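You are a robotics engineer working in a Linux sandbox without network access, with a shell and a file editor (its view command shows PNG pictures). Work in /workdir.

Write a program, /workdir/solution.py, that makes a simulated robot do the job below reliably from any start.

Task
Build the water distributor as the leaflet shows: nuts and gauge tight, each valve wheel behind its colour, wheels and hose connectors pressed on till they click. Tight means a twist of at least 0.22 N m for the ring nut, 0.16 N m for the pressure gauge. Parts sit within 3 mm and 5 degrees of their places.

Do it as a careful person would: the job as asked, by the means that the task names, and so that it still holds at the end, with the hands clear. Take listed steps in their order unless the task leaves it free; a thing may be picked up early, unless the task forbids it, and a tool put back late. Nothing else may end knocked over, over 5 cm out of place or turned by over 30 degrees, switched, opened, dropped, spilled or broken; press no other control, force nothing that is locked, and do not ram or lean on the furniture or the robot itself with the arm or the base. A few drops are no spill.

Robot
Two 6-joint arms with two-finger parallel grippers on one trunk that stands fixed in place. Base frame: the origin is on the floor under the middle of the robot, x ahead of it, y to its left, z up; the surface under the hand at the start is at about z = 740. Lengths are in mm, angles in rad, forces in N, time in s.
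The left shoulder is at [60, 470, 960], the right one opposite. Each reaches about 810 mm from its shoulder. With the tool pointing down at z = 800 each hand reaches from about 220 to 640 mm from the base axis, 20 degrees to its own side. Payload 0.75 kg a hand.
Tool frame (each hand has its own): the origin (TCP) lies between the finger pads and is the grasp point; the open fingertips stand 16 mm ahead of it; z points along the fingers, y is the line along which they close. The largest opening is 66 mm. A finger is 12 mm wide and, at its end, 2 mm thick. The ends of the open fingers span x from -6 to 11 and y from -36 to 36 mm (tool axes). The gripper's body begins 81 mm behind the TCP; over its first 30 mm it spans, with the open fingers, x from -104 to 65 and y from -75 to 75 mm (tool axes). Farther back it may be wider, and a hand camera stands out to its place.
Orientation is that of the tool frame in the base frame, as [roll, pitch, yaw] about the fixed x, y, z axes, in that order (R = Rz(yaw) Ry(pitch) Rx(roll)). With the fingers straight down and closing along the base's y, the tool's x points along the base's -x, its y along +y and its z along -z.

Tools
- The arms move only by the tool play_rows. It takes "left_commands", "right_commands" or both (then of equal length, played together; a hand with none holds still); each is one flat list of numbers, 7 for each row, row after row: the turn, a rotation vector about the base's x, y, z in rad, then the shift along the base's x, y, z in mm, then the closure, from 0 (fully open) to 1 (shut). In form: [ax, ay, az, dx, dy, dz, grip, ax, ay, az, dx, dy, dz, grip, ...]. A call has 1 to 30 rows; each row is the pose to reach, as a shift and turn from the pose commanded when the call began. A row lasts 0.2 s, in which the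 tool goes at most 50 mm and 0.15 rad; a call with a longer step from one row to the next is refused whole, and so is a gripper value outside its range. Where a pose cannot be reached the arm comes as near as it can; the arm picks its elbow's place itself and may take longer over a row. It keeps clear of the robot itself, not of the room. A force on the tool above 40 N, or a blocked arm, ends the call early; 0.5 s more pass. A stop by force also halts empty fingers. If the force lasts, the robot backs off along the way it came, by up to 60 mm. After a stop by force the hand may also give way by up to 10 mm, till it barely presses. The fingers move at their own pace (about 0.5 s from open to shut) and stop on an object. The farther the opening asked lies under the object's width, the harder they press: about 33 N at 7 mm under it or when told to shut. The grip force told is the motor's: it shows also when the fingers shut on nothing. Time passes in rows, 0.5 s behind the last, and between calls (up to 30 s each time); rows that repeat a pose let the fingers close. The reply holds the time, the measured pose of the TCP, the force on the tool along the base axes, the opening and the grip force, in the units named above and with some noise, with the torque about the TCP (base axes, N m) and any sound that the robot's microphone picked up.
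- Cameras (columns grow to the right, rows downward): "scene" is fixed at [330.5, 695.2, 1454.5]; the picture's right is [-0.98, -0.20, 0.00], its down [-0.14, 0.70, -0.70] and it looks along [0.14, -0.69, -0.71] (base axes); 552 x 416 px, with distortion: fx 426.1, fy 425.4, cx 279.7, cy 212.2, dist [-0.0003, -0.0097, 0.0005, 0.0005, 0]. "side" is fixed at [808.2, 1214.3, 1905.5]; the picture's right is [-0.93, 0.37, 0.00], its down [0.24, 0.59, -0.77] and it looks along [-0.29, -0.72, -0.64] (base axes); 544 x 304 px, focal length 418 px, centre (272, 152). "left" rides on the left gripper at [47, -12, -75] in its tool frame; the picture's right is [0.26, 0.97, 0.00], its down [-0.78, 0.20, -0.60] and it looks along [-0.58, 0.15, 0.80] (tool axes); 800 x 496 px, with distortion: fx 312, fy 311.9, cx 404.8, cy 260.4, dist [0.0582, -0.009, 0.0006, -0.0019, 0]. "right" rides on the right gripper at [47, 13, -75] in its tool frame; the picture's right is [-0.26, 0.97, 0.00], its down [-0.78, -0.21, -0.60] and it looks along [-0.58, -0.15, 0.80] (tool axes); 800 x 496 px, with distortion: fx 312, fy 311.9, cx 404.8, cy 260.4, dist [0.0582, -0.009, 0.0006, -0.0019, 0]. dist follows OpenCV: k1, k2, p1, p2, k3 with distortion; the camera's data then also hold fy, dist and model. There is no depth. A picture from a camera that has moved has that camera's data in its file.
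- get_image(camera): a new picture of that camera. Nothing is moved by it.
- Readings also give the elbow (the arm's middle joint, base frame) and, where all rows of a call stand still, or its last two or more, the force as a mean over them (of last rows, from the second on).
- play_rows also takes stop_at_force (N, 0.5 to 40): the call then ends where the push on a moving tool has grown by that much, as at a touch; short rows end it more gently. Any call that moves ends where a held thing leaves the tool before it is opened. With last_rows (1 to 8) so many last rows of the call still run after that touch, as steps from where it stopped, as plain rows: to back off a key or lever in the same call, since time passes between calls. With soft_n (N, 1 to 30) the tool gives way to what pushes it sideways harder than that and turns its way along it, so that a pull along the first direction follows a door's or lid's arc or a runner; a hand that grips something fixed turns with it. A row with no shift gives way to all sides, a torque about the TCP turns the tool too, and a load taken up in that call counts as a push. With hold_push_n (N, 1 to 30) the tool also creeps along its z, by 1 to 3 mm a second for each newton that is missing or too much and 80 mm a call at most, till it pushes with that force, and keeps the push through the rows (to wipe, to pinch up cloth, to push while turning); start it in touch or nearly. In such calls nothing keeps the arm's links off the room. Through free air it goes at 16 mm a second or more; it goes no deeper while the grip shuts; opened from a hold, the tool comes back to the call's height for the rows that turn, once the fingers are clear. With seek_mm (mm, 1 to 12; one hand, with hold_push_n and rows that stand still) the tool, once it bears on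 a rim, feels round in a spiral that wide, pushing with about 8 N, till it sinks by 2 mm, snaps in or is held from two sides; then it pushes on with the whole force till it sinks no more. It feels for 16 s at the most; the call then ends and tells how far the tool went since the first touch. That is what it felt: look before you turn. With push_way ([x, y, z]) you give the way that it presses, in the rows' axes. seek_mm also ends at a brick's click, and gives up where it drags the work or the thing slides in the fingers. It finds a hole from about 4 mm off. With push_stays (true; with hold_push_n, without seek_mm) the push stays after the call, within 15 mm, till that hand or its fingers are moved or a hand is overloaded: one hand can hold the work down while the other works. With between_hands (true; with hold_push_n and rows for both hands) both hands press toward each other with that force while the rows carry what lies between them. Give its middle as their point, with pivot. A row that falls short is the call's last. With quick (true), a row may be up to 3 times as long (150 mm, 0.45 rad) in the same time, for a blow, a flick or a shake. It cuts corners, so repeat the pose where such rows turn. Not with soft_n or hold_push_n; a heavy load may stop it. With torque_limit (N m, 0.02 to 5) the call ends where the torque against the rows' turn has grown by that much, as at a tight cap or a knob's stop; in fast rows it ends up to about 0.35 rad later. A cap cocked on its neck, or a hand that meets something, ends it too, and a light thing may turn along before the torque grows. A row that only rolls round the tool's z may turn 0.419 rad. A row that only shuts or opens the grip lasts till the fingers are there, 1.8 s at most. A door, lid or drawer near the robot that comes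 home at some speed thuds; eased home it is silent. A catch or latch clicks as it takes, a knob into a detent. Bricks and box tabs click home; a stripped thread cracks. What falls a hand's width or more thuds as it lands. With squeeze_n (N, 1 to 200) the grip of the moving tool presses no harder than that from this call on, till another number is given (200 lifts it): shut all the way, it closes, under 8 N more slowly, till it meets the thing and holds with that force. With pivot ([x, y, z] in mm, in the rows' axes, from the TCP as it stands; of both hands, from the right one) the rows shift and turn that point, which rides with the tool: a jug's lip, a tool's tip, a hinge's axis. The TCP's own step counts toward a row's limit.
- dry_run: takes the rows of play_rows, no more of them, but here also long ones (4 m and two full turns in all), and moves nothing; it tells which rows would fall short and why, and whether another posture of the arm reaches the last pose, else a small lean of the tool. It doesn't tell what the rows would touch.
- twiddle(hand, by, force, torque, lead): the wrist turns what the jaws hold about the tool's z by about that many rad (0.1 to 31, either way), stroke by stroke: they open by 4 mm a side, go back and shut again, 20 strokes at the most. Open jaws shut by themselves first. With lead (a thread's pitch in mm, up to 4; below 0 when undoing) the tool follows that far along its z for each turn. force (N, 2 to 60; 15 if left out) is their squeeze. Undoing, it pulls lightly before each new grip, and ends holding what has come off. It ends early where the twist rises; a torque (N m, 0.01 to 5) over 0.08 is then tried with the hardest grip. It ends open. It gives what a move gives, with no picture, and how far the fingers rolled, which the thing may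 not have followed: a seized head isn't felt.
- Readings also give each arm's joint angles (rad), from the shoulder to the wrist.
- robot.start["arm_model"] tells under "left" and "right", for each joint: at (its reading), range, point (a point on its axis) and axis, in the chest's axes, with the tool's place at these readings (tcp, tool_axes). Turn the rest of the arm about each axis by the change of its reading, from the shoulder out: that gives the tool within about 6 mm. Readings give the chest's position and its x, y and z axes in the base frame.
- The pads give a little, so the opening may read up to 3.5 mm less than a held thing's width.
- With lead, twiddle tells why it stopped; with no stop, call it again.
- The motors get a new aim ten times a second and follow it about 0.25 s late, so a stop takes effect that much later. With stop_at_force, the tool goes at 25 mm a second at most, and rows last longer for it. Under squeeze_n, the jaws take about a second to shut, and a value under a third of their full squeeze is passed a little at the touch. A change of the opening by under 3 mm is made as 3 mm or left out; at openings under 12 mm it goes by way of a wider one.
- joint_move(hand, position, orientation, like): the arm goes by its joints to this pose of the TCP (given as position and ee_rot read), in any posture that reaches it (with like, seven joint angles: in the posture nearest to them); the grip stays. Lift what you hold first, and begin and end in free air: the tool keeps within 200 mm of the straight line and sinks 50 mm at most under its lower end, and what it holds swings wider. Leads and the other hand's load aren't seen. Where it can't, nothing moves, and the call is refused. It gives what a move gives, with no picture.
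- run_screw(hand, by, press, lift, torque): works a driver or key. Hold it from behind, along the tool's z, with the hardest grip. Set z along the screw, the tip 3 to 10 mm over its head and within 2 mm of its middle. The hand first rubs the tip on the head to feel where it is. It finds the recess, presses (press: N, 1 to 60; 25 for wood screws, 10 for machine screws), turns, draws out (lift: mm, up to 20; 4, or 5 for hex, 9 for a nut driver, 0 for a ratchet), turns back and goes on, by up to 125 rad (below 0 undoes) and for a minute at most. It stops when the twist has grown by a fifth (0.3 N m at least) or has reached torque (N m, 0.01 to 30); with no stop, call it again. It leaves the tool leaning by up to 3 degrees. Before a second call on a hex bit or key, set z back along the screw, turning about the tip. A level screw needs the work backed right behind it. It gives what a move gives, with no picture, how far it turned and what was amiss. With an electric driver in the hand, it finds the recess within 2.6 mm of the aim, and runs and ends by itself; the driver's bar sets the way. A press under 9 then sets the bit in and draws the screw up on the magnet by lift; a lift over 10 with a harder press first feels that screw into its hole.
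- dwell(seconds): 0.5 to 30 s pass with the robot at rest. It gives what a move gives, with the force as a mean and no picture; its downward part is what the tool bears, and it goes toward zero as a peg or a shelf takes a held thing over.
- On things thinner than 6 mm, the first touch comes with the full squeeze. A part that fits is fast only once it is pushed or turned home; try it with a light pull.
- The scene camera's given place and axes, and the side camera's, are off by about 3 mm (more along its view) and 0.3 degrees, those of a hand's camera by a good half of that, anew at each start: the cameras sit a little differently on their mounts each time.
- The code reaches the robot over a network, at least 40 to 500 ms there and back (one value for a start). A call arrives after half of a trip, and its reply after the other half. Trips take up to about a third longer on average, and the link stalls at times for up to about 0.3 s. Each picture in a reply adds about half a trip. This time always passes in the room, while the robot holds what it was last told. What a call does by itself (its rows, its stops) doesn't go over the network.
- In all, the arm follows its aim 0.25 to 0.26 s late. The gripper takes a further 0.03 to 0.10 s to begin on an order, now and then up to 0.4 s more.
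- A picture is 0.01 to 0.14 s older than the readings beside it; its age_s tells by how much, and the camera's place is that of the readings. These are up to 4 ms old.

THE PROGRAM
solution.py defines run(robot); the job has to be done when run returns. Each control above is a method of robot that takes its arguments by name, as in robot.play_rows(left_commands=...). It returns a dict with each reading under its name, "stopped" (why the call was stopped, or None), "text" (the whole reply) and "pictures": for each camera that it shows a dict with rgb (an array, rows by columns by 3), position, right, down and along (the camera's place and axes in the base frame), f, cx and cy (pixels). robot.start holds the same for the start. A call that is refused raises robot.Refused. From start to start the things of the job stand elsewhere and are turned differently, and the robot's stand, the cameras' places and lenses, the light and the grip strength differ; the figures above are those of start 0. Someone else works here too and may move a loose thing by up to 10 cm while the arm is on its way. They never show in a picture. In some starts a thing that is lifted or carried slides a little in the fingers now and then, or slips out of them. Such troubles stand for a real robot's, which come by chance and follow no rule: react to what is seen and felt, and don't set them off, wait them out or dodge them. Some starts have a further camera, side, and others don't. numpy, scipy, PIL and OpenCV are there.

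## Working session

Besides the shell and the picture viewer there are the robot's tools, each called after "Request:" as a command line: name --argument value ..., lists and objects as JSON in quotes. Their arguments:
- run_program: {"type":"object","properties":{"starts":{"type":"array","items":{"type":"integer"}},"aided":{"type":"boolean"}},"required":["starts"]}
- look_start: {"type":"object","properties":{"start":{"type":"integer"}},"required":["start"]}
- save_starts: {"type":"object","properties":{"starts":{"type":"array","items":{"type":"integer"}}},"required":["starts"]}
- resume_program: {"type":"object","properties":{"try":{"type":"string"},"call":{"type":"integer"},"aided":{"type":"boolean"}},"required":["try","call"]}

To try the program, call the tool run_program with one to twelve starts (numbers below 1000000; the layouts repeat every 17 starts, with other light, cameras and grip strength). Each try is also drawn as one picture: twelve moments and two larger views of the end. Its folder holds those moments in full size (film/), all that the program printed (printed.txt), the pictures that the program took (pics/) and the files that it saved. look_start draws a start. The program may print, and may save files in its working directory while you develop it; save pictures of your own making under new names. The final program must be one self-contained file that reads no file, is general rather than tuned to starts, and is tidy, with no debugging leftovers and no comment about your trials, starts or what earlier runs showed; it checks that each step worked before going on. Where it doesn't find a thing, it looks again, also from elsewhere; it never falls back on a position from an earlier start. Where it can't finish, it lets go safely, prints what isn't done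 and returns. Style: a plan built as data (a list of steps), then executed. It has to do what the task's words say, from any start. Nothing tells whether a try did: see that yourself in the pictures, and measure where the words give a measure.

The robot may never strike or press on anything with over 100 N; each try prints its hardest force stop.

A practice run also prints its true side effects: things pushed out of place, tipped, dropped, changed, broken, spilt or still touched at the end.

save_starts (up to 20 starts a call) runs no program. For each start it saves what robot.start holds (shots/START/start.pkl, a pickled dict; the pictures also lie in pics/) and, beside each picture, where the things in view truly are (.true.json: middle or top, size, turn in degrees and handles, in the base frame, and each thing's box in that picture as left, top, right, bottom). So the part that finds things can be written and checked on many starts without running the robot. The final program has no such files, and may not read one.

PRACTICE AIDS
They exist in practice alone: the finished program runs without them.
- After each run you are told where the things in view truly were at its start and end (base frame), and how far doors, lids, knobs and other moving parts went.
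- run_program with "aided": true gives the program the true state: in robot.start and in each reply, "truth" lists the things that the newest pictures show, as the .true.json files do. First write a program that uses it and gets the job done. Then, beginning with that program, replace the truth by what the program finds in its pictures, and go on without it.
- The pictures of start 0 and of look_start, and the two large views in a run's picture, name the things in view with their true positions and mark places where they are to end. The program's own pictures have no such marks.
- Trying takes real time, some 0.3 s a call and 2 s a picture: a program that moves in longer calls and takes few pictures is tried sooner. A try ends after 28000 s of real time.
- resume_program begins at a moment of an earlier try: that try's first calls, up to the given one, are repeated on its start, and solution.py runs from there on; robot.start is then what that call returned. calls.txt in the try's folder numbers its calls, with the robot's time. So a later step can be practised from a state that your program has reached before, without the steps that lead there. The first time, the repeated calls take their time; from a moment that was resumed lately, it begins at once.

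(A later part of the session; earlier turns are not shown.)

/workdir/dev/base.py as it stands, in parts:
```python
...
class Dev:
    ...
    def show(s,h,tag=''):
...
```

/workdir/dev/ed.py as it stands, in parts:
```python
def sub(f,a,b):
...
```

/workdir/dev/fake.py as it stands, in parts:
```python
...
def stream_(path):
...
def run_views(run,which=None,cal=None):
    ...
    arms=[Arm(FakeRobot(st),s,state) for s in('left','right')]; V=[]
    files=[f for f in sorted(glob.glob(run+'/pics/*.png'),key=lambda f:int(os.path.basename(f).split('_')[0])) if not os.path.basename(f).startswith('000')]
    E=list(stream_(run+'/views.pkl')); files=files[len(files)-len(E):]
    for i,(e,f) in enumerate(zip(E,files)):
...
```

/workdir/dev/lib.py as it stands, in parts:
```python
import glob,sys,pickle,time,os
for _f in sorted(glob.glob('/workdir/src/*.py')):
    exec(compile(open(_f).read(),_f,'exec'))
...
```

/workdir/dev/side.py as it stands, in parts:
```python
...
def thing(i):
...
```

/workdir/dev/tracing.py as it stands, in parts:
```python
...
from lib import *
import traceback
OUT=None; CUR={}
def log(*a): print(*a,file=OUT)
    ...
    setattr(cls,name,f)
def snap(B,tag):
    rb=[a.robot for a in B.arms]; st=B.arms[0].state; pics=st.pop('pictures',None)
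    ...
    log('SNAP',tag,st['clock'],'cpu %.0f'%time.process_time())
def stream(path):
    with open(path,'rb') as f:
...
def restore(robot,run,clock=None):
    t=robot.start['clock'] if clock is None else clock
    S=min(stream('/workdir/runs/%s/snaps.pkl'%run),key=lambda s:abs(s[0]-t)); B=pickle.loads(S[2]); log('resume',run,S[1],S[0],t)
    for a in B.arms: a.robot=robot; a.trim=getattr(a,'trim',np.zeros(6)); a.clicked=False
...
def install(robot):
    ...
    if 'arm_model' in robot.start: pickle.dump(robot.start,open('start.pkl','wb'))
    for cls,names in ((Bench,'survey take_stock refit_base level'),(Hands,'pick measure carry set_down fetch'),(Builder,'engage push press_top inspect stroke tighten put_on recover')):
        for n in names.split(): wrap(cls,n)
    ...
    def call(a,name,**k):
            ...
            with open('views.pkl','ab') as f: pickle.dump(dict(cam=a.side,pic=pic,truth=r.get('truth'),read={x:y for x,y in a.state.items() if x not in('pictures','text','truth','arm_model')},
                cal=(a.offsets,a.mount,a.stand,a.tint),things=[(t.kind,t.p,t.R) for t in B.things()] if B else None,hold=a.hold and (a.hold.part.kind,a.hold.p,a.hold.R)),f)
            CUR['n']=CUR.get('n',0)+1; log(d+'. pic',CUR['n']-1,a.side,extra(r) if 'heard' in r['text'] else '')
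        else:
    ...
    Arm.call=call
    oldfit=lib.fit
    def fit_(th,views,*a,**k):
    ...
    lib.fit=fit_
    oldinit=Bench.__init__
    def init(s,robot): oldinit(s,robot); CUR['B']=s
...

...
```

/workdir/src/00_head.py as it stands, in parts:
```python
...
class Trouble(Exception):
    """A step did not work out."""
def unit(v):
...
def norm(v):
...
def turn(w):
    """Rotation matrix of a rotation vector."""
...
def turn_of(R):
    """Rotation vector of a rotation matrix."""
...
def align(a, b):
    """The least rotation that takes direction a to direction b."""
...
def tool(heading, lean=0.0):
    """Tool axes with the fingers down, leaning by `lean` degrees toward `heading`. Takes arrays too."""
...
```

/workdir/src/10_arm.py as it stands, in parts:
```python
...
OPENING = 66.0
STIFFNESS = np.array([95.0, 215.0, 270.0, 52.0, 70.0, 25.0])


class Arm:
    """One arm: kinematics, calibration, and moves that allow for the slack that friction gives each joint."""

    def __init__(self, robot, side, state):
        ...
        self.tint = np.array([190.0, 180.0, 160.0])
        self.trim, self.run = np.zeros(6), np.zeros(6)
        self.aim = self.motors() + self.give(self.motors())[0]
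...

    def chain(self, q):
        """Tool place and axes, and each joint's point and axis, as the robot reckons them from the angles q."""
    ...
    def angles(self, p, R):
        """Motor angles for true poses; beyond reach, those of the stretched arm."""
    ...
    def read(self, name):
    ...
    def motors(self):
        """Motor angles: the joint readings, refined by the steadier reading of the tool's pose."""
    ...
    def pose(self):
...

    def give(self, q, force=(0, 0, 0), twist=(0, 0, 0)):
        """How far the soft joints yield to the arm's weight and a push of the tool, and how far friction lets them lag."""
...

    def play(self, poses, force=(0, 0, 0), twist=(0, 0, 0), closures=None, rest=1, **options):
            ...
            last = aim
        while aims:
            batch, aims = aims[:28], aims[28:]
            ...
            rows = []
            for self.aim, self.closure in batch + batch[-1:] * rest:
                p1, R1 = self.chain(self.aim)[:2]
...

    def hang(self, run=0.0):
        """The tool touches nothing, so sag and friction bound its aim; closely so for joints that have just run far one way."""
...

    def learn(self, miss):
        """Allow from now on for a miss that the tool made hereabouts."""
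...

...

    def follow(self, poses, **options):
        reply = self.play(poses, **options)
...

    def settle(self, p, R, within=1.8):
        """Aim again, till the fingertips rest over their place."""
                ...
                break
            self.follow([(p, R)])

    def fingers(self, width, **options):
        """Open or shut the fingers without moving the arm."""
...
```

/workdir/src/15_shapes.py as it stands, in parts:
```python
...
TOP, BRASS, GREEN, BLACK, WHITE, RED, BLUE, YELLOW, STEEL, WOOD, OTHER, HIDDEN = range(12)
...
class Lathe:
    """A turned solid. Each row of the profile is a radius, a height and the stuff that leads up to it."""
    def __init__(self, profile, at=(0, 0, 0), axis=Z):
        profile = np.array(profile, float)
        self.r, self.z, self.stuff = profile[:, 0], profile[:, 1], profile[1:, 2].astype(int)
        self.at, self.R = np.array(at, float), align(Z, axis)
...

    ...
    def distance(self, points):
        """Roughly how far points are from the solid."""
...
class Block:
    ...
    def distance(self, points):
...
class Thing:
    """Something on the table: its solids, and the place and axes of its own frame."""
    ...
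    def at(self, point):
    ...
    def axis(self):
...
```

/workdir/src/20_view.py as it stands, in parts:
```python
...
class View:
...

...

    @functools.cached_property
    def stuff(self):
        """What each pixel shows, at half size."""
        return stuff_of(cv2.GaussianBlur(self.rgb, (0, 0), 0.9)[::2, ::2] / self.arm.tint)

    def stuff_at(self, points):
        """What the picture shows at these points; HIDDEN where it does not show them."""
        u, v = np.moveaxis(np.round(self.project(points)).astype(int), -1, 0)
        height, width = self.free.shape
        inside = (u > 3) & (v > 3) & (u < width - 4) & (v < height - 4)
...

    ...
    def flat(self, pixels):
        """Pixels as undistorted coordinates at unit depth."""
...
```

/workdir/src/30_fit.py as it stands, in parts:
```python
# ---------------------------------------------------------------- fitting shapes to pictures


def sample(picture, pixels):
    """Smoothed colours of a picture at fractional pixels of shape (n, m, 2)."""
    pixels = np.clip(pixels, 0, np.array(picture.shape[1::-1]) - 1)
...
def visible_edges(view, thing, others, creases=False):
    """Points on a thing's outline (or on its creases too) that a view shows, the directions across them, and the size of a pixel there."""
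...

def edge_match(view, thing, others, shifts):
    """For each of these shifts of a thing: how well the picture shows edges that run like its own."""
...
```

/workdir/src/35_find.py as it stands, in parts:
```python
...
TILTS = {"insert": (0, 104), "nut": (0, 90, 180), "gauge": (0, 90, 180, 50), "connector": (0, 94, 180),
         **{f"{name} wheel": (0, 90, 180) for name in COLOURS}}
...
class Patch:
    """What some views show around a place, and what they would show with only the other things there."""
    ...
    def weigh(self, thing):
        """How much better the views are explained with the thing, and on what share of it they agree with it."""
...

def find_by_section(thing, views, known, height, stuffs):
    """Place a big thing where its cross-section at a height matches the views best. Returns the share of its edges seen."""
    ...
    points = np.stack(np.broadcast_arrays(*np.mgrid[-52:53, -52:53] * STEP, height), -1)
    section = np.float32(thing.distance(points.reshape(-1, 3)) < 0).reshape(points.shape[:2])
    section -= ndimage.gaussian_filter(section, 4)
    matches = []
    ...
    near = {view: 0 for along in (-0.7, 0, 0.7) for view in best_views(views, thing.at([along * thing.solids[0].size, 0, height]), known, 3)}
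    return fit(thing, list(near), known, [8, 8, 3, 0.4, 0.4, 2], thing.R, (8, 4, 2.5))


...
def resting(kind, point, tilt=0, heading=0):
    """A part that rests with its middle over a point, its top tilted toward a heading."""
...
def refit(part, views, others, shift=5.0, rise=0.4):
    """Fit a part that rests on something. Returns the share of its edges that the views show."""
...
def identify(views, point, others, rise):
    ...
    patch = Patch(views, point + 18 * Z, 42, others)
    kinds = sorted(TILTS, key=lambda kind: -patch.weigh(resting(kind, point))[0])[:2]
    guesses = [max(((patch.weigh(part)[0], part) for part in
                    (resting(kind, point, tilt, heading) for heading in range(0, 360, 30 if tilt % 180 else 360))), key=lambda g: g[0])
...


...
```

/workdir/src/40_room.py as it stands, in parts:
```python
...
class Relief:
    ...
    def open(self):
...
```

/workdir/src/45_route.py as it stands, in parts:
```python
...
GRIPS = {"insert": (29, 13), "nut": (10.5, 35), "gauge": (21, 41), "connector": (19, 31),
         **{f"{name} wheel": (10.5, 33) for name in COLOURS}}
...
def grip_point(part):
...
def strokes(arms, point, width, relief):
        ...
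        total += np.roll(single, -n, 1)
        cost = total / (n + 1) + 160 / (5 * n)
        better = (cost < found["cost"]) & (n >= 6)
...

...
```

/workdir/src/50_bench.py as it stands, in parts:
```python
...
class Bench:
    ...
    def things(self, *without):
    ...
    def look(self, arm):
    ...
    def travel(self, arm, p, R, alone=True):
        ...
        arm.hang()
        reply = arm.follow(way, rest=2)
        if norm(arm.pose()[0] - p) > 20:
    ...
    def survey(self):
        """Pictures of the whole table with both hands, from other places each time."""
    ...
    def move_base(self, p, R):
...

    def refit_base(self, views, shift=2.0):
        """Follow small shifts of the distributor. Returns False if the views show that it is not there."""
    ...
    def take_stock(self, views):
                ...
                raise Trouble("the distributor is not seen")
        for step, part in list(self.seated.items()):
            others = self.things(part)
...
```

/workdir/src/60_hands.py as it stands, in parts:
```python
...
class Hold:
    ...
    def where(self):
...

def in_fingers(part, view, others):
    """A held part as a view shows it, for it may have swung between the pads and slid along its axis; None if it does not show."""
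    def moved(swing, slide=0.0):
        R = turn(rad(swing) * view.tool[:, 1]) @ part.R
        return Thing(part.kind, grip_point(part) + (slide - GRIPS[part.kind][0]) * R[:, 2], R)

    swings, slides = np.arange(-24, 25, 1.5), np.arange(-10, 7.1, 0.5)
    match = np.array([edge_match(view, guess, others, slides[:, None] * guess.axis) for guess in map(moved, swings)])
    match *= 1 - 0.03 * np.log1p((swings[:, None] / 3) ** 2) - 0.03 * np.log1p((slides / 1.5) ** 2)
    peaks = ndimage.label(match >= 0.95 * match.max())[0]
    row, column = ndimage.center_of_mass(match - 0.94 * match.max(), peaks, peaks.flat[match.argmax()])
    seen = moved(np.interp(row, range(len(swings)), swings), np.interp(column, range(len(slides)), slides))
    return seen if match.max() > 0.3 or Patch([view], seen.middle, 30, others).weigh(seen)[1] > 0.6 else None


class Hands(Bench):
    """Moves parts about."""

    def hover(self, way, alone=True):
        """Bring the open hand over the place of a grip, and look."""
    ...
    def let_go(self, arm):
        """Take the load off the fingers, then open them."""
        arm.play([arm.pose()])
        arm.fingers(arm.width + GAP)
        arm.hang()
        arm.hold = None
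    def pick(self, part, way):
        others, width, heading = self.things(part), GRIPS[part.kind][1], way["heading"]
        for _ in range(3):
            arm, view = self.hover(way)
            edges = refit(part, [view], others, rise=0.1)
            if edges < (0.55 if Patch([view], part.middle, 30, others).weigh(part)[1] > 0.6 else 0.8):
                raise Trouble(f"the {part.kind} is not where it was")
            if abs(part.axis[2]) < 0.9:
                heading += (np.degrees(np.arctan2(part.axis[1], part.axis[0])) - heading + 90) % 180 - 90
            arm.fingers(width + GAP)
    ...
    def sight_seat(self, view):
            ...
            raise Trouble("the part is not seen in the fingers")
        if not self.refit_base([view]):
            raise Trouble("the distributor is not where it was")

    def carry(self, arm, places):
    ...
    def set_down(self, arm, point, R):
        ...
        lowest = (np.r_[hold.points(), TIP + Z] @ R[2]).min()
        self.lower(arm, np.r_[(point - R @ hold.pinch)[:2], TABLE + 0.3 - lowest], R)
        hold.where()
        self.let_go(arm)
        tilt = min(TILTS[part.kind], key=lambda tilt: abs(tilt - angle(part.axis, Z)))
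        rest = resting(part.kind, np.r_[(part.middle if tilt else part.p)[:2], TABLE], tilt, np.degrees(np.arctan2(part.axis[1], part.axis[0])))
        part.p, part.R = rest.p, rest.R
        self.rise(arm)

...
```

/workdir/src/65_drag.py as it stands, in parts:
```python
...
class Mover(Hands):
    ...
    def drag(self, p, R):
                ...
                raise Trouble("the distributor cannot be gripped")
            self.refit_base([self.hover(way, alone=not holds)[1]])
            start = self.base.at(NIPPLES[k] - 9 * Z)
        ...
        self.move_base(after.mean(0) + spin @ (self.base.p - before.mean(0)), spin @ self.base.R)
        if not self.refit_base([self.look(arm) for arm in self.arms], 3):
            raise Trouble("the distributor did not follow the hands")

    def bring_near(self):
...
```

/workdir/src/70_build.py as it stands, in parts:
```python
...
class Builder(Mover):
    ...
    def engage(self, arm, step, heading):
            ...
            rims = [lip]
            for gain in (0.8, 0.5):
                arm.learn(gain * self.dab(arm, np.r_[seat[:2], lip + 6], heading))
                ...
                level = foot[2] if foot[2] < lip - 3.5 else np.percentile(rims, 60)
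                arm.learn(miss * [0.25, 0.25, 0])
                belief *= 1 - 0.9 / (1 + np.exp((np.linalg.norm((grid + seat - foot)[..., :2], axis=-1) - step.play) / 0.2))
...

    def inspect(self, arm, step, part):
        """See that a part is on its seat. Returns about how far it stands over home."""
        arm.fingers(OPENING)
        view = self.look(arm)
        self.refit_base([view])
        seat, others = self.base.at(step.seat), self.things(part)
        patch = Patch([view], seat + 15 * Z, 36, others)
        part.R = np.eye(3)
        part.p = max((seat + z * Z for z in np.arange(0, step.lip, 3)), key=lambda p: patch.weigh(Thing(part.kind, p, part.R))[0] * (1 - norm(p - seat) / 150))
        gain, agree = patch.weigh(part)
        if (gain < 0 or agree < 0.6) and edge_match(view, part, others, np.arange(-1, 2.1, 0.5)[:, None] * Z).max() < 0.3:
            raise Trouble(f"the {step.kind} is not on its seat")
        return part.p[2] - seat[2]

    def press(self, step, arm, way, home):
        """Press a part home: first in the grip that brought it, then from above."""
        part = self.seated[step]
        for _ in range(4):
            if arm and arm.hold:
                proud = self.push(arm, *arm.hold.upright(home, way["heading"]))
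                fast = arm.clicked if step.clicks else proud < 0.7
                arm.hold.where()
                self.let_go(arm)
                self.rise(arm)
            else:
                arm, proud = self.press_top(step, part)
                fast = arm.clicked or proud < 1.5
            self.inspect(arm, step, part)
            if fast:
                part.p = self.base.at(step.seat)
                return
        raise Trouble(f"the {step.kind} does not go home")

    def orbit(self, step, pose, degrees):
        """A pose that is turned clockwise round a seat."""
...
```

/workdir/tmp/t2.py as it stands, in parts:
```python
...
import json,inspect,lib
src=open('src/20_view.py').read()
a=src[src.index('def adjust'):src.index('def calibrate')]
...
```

```bash
cd /workdir; cp -r src tmp/src_041
python - <<'E'
import sys,re; sys.path.insert(0,'dev')
from ed import sub
A='src/10_arm.py'
sub(A,'''STIFFNESS = np.array([95.0, 215.0, 270.0, 52.0, 70.0, 25.0])
''','''STIFFNESS = np.array([95.0, 215.0, 270.0, 52.0, 70.0, 25.0])
DROOP = rad([0, -0.26, -0.07, 0, 0.15, 0])
SLACK = rad([0.29, 0.09, 0.38, 0.08, 0.07, 0.3])
SLACK_PER_SAG = np.array([0, 0.57, 0.21, 0.1, 0.24, 0])
''')
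sub(A,'self.trim, self.run = np.zeros(6), np.zeros(6)','self.trim = np.zeros(6)')
s=open(A).read()
a,b=s.index('    def give('),s.index('        while aims:')
s=s[:a]+'''    def give(self, q, force=(0, 0, 0)):
        """How far the soft joints yield to the arm's weight and a push of the tool, and how far friction lets them lag."""
        p, R, points, axes = self.chain(q)
        sag = np.zeros(6)
        for place, weight, joints in ((points[2], 2.4, 2), (points[3], 5.6, 3), (p - 30 * R[:, 0], 2.0, 6)):
            sag[:joints] += (weight * np.cross(axes, place - points)[:, 2] / 1000 / STIFFNESS)[:joints]
        push = np.cross(axes, p - points) @ force / 1000 / STIFFNESS
        return DROOP + sag + push + self.trim, SLACK + SLACK_PER_SAG * np.abs(sag)

    def play(self, poses, force=(0, 0, 0), rest=1, **options):
        """Run through true poses. Each joint's aim allows for its sag, its friction and the wanted push."""
        q, lead, last, aims = self.motors(), np.zeros(6), self.aim, []
        for p, R in poses:
            goal = self.angles(p, R)
            bend, slack = self.give(goal, force)
            moving = np.abs(goal - q) > rad([0.06, 0.08, 0.12, 0.05, 0.05, 0.3])
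            lead = np.where(moving, np.sign(goal - q) * slack, lead)
            q = np.where(moving, goal, q)
            aim = q + bend + lead
            (p0, R0), (p1, R1) = self.chain(last)[:2], self.chain(aim)[:2]
            n = int(max(norm(p1 - p0) / 44, norm(turn_of(R1 @ R0.T)) / 0.135)) + 1
            n += n > 1 and int(np.abs(aim - last).max() / 0.2)
            aims += [last + (aim - last) * (k + 1) / n for k in range(n)]
            last = aim
'''+s[b:]
s=s.replace('for self.aim, self.closure in batch + batch[-1:] * rest:','for self.aim in batch + batch[-1:] * rest:')
a,b=s.index('    def hang('),s.index('    def learn(')
s=s[:a]+s[b:]
a,b=s.index('    def follow('),s.index('    def settle(')
s=s[:a]+s[b:]
s=s.replace('''            self.follow([(p, R)])
''','''            self.learn(0.4 * miss)
            self.play([(p, R)])
''')
open(A,'w').write(s)
import glob
for f in glob.glob('src/*.py'):
    s=open(f).read(); s=re.sub(r' *arm\.hang\(\)\n','',s).replace('arm.follow(','arm.play('); open(f,'w').write(s)

sub('src/20_view.py','''    def stuff_at(self, points):''','''    @functools.cached_property
    def grain(self):
        """The undistorted picture's edges: their strength, and its shares along the rows and along the diagonal."""
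        smooth = np.sqrt(cv2.GaussianBlur(cv2.undistort(self.rgb, self.K, self.dist).astype(np.float32), (0, 0), 0.6))
        dx, dy = (cv2.Sobel(smooth, -1, k, 1 - k, ksize=1) for k in (1, 0))
        free = cv2.erode(cv2.undistort(np.uint8(self.free), self.K, self.dist), np.ones((5, 5)))
        return np.stack([dot(dx, dx) + dot(dy, dy), dot(dx, dx) - dot(dy, dy), 2 * dot(dx, dy)], -1) * free[..., None] / 2

    def stuff_at(self, points):''')
F='src/30_fit.py'
s=open(F).read(); a=s.index('def edge_match')
open(F,'w').write(s[:a]+'''def some_edges(view, thing, others, count=350):
    """At most that many points on the edges of a thing that a view shows, and the edges' directions there."""
    points, across, _ = visible_edges(view, thing, others, creases=True)
    chosen = np.linspace(0, len(points) - 1, min(count, len(points))).astype(int)
    return points[chosen], np.cross(across[chosen], unit(points[chosen] - view.C))


def edge_match(view, points, tangents, shifts):
    """For each of these shifts of some edges: how well the picture shows edges that run like them."""
    if len(points) < 25:
        return np.zeros(shifts.shape[:-1])
    lens = view.R @ view.K.T
    places, runs = (points - view.C) @ lens, tangents @ lens
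    run = runs[:, :2] - places[:, :2] * runs[:, 2:] / places[:, 2:]
    twice = np.float32(2 * np.arctan2(run[:, 1], run[:, 0]))
    u, v, depth = np.float32(places.T)[:, None] + np.float32(shifts.reshape(-1, 3) @ lens).T[..., None]
    grain = cv2.remap(view.grain, u / depth, v / depth, cv2.INTER_LINEAR)
    along = grain[..., 1] * np.cos(twice) + grain[..., 2] * np.sin(twice)
    sharp = np.maximum(np.sqrt(np.abs(grain[..., 0] - along)) - np.sqrt(np.abs(grain[..., 0] + along)), 0)
    return (sharp / (sharp + 1.5)).mean(1).reshape(shifts.shape[:-1])


def summit(match, axes, spreads):
    """The middle and the height of the best peak in a table of matches; those far out, by these spreads, count a little less."""
    grids = np.meshgrid(*axes, indexing="ij")
    rated = match * (1 - 0.03 * sum(np.log1p((grid / spread) ** 2) for grid, spread in zip(grids, spreads))) + 1e-9
    peaks = ndimage.label(rated >= 0.95 * rated.max(), np.ones((3,) * len(axes)))[0]
    weights = (rated - 0.94 * rated.max()) * (peaks == peaks.flat[rated.argmax()])
    return [np.average(grid, weights=weights) for grid in grids], float(match.flat[rated.argmax()])


def locate(thing, view, others, reach, yaws):
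    """The level shift and turn of a thing that a view bears out best: its place and axes, and the match (None if it is not in view)."""
    points, tangents = some_edges(view, thing, others)
    if len(points) < 40:
        return thing.p, thing.R, None
    middle, steps = np.average(points, 0, dot(points - view.C, points - view.C) ** -1), np.arange(-reach, reach + 0.1, 0.5)
    shifts = steps[:, None, None] * X + steps[:, None] * Y
    match = np.array([edge_match(view, middle + (points - middle) @ spin.T, tangents @ spin.T, shifts) for spin in map(turn, rad(yaws)[:, None] * Z)])
    (yaw, x, y), best = summit(match, (yaws, steps, steps), (max(max(yaws), 1) / 6, 1.5, 1.5))
    spin = turn(rad(yaw) * Z)
    return middle + [x, y, 0] + spin @ (thing.p - middle), spin @ thing.R, best


''')
sub('src/35_find.py','''    section = np.float32(thing.distance(points.reshape(-1, 3)) < 0).reshape(points.shape[:2])
''','''    section = np.float32(thing.distance(thing.p + points.reshape(-1, 3) @ thing.R.T) < 0).reshape(points.shape[:2])
''')
sub('src/35_find.py','''    kinds = sorted(TILTS, key=lambda kind: -patch.weigh(resting(kind, point))[0])[:2]
''','''    kinds = sorted(TILTS, key=lambda kind: -max(patch.weigh(resting(kind, point, tilt, heading))[0]
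                                                for tilt, heading in ((0, 0), (180, 0), (90, 0), (90, 90), (90, 180), (90, 270))))[:3]
''')
sub('src/15_shapes.py','''        profile = np.array(profile, float)
''','''        self.profile = profile = np.array(profile, float)
''')
Bn='src/50_bench.py'
s=open(Bn).read(); a,b=s.index('    def refit_base('),s.index('        for step, part in list(self.seated')
open(Bn,'w').write(s[:a]+'''    def whole(self):
        """The distributor as one thing with the parts that are done, and the things besides."""
        done = {step: part for step, part in self.seated.items() if part.done}
        solids = self.base.solids + [Lathe(part.solids[0].profile, step.seat) for step, part in done.items()]
        whole = Thing("distributor", np.r_[self.base.p[:2], TABLE], align(self.base.axis, Z) @ self.base.R, solids)
        return whole, self.things(self.base, *done.values())

    def follow_base(self, view):
        """Follow small shifts of the distributor, as far as a view from nearby shows it."""
        whole, others = self.whole()
        p, R, match = locate(whole, view, others, 8, np.arange(-3, 3.1, 0.3))
        if match is not None and match < SEEN:
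            raise Trouble("the distributor is not where it was")
        self.move_base(p, R)

    def take_stock(self, views):
        """Find all things anew in the views of a survey."""
        self.loose, self.rack = [], None
        whole = self.whole()[0]
        if find_by_section(whole, views, [self.leaflet], 33, [GREEN, BRASS], 0.02) < 0.6:
            raise Trouble("the distributor is not seen")
        self.move_base(whole.p, whole.R)
'''+s[b:])
sub('src/35_find.py','def find_by_section(thing, views, known, height, stuffs):','def find_by_section(thing, views, known, height, stuffs, unlevel=1.0):')
sub('src/35_find.py','[8, 8, 3, 0.4, 0.4, 2], thing.R','[8, 8, 3 * unlevel, 0.4 * unlevel, 0.4 * unlevel, 2], thing.R')
sub(F,'''# ---------------------------------------------------------------- fitting shapes to pictures

''','''# ---------------------------------------------------------------- fitting shapes to pictures

SEEN = 0.2

''')
H='src/60_hands.py'
s=open(H).read(); a,b=s.index('def in_fingers('),s.index('class Hands(')
open(H,'w').write(s[:a]+'''def in_fingers(part, view, others):
    """A held part as a view shows it, for it may have swung and slid between the pads; None if it does not show."""
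    across = view.tool[:, 1]
    swings, slides, sides = np.arange(-24, 25, 1.5), np.arange(-10, 7.1, 0.5), np.arange(-7, 7.1, 0.5)
    ways = np.array([part.axis, np.cross(across, part.axis)])
    shifts = slides[:, None, None] * ways[0] + sides[:, None] * ways[1]

    def swung(swing):
        R = turn(rad(swing) * across) @ part.R
        return Thing(part.kind, grip_point(part) - GRIPS[part.kind][0] * R[:, 2], R)

    match = np.array([edge_match(view, *some_edges(view, swung(swing), others), shifts) for swing in swings])
    (swing, *shift), best = summit(match, (swings, slides, sides), (3, 1.5, 1.0))
    seen = swung(swing)
    seen.p = seen.p + shift @ ways
    return seen if best > SEEN else None


'''+s[b:])
sub(H,'''            edges = refit(part, [view], others, rise=0.1)
            if edges < (0.55 if Patch([view], part.middle, 30, others).weigh(part)[1] > 0.6 else 0.8):
                raise Trouble(f"the {part.kind} is not where it was")
            if abs(part.axis[2]) < 0.9:
''','''            p, R, match = locate(part, view, others, 10, np.arange(-15, 16, 1.5) if lying else np.zeros(1))
            if not match or match < SEEN:
                raise Trouble(f"the {part.kind} is not where it was")
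            part.p, part.R = p, R
            if lying:
''')
sub(H,'''        others, width, heading = self.things(part), GRIPS[part.kind][1], way["heading"]
''','''        others, width, heading, lying = self.things(part), GRIPS[part.kind][1], way["heading"], abs(part.axis[2]) < 0.9
''')
sub(H,'''        if not self.refit_base([view]):
            raise Trouble("the distributor is not where it was")
''','''        self.follow_base(view)
''')
sub(H,'''        self.lower(arm, np.r_[(point - R @ hold.pinch)[:2], TABLE + 0.3 - lowest], R)
''','''        if not self.lower(arm, np.r_[(point - R @ hold.pinch)[:2], TABLE + 0.3 - lowest], R) and arm.read("ft_force")[2] < 5:
            raise Trouble("the hand does not get down to the table")
''')
D='src/65_drag.py'
sub(D,'self.refit_base([self.hover(way, alone=not holds)[1]])','self.follow_base(self.hover(way, alone=not holds)[1])')
sub(D,'''        if not self.refit_base([self.look(arm) for arm in self.arms], 3):
            raise Trouble("the distributor did not follow the hands")
''','''        for view in [self.look(arm) for arm in self.arms] * 2:
            self.follow_base(view)
''')
G='src/70_build.py'
s=open(G).read().replace('self.refit_base([view])','self.follow_base(view)')
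a,b=s.index('    def inspect('),s.index('    def orbit(')
open(G,'w').write(s[:a]+'''    def inspect(self, arm, step, part):
        """Lift the hand off a part, and see that the part is on its seat."""
        self.rise(arm)
        arm.fingers(OPENING)
        view = self.look(arm)
        part.p, part.R = self.base.at(step.seat), np.eye(3)
        self.follow_base(view)
        shifts = np.moveaxis(np.mgrid[-1.5:1.6:0.5, -1.5:1.6:0.5, -1:step.lip], 0, -1)
        if edge_match(view, *some_edges(view, part, self.things(part)), shifts).max() < SEEN:
            raise Trouble(f"the {step.kind} is not on its seat")

    def press(self, step, arm, way, home):
        """Press a part home: first in the grip that brought it, then from above."""
        part, fast = self.seated[step], False
        if arm:
            proud = self.push(arm, *arm.hold.upright(home, way["heading"]))
            self.let_go(arm)
            fast = arm.clicked
            if not step.clicks and proud < 0.7 and self.pinch(arm, GRIPS[step.kind][1]):
                self.let_go(arm)
                fast = True
            self.inspect(arm, step, part)
        for _ in range(3):
            if fast:
                return
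            arm, proud = self.press_top(step, part)
            fast = arm.clicked or abs(proud) < 2
            self.inspect(arm, step, part)
            if proud < -4 and not fast:
                break
        if not fast:
            raise Trouble(f"the {step.kind} does not go home")

'''+s[b:])
sub(G,'''        arm.play([arm.pose()])
        self.rise(arm)
        return arm, proud''','''        arm.play([arm.pose()])
        return arm, proud''')
sub(G,'''        self.let_go(arm)
        self.rise(arm)
        self.inspect(arm, step, part)
        part.p = self.base.at(step.seat)
''','''        self.let_go(arm)
        self.inspect(arm, step, part)
''')
sub(G,'for gain in (0.8, 0.5):','for gain in (0.5, 0.35):')
sub(G,'arm.learn(miss * [0.25, 0.25, 0])','arm.learn(miss * [0.2, 0.2, 0])')
sub(G,'''                arm.play([self.orbit(step, start(way), a) for a in [*np.arange(went - 3, 4, -7), 3, 1, 0]])
''','''                back = [self.orbit(step, start(way), a) for a in [went, *np.arange(went - 3, 4, -7), 3, 1, 0, 0]]
                arm.play([(p + min(3 * (len(back) - 1 - i), 8) * Z, R) for i, (p, R) in enumerate(back)])
''')
sub('src/45_route.py','cost = total / (n + 1) + 160 / (5 * n)','cost = 0.6 * total / (n + 1) + 0.4 * (single + np.roll(single, -n, 1)) + 160 / (5 * n)')
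T='dev/tracing.py'
sub(T,"'survey take_stock refit_base level'","'survey take_stock level'")
s=open(T).read(); a,b=s.index('    oldfit=lib.fit'),s.index('    oldinit=')
open(T,'w').write(s[:a]+'''    oldsum=lib.summit
    def summit_(m,*a):
        r=oldsum(m,*a); log(' '*CUR.get('d',0)+'  summit',sys._getframe(2).f_code.co_name,np.round(r[0],1),'m%.2f bg%.2f'%(r[1],np.median(m))); return r
    lib.summit=summit_
'''+s[b:])
sub(T,"            CUR['n']=CUR.get('n',0)+1;","            os.makedirs('keep',exist_ok=True); cv2.imwrite('keep/%03d.png'%CUR.get('n',0),r['pictures'][a.side]['rgb'][...,::-1])\n            CUR['n']=CUR.get('n',0)+1;")
sub(T,"hold=a.hold and (a.hold.part.kind,a.hold.p,a.hold.R)),f)","hold=a.hold and (a.hold.part.kind,a.hold.p,a.hold.R),why=[sys._getframe(i).f_code.co_name for i in(2,3)],step=st and st.name,B=B and B.base and sys._getframe(2).f_code.co_name!='survey' and frozen(B)),f)")
s=open(T).read(); a,b=s.index('def snap('),s.index('def stream(')
open(T,'w').write(s[:a]+'''def frozen(B):
    rb=[a.robot for a in B.arms]; st=B.arms[0].state; st.pop('pictures',None)
    for a in B.arms: a.robot=None
    fp=[(t,t.notes.pop('footprint')) for t in B.things() if 'footprint' in t.notes]
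    out=zlib.compress(pickle.dumps(B),1)
    for t,f in fp: t.notes['footprint']=f
    for a,r in zip(B.arms,rb): a.robot=r
    return out
def thaw(b): return pickle.loads(zlib.decompress(b))
def snap(B,tag):
    st=B.arms[0].state
    with open('snaps.pkl','ab') as f: pickle.dump((st['clock'],tag,frozen(B)),f)
    log('SNAP',tag,st['clock'],'cpu %.0f'%time.process_time())
'''+s[b:].replace('B=pickle.loads(S[2])','B=thaw(S[2])'))
sub(T,'import traceback','import traceback,zlib')
sub('dev/fake.py','''    files=[f for f in sorted(glob.glob(run+'/pics/*.png'),key=lambda f:int(os.path.basename(f).split('_')[0])) if not os.path.basename(f).startswith('000')]
    E=list(stream_(run+'/views.pkl')); files=files[len(files)-len(E):]''','''    E=list(stream_(run+'/views.pkl')); files=sorted(glob.glob(run+'/keep/*.png'))''')
E
grep -n 'refit_base\|\.follow(\|hang(' src/*.py dev/tracing.py; ls -S -la runs/*/log.pkl | head -12; sed -n '/def engage/,/def push/p' src/70_build.py | head -5
```

```text
-rw-r--r-- 1 agent agent 36514594 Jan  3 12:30 runs/029_start4/log.pkl
-rw-r--r-- 1 agent agent 36514594 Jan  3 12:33 runs/030_start0/log.pkl
-rw-r--r-- 1 agent agent 36514594 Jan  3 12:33 runs/030_start2/log.pkl
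-rw-r--r-- 1 agent agent 36514594 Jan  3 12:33 runs/030_start3/log.pkl
-rw-r--r-- 1 agent agent 36514594 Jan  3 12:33 runs/030_start5/log.pkl
-rw-r--r-- 1 agent agent 36514594 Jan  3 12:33 runs/030_start7/log.pkl
-rw-r--r-- 1 agent agent 36514594 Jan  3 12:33 runs/030_start8/log.pkl
-rw-r--r-- 1 agent agent 25076045 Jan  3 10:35 runs/008_start5/log.pkl
-rw-r--r-- 1 agent agent 20297817 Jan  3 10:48 runs/010_start5/log.pkl
-rw-r--r-- 1 agent agent 19104686 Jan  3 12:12 runs/026_start5/log.pkl
-rw-r--r-- 1 agent agent 16716149 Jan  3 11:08 runs/013_start5/log.pkl
-rw-r--r-- 1 agent agent 15523065 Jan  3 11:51 runs/023_start5/log.pkl
    def engage(self, arm, step, heading):
        """Dab the part at its seat till it goes on, each time where the seat is then likeliest to be. Returns its home there."""
        grid = np.stack(np.meshgrid(*[np.arange(-5, 5.01, 0.25)] * 2, [0.0]), -1)[:, :, 0]
        belief = np.exp(-0.5 * dot(grid, grid) / 1.2 ** 2)
        for _ in range(3):
```

```bash
cd /workdir && wc -l src/*.py && cat solution.py && ls runs | tail -20
```

```text
   67 src/00_head.py
  187 src/10_arm.py
  199 src/15_shapes.py
  221 src/20_view.py
  105 src/30_fit.py
  200 src/35_find.py
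   92 src/40_room.py
  107 src/45_route.py
  169 src/50_bench.py
  212 src/60_hands.py
   86 src/65_drag.py
  237 src/70_build.py
   31 src/80_plan.py
 1913 total
import sys; sys.path.insert(0,'/workdir/dev')
from tracing import *
def run(robot):
    install(robot); B=Builder(robot); B.set_up(); finish(B,tries=2)
032_start5
033_start5
034_start5
035_start5
036_start5
037_start5
038_start5
039_start5
040_start3
040_start5
041_start0
041_start1
041_start11
041_start13
041_start4
041_start8
042_start0
042_start1
042_start4
042_start8
```

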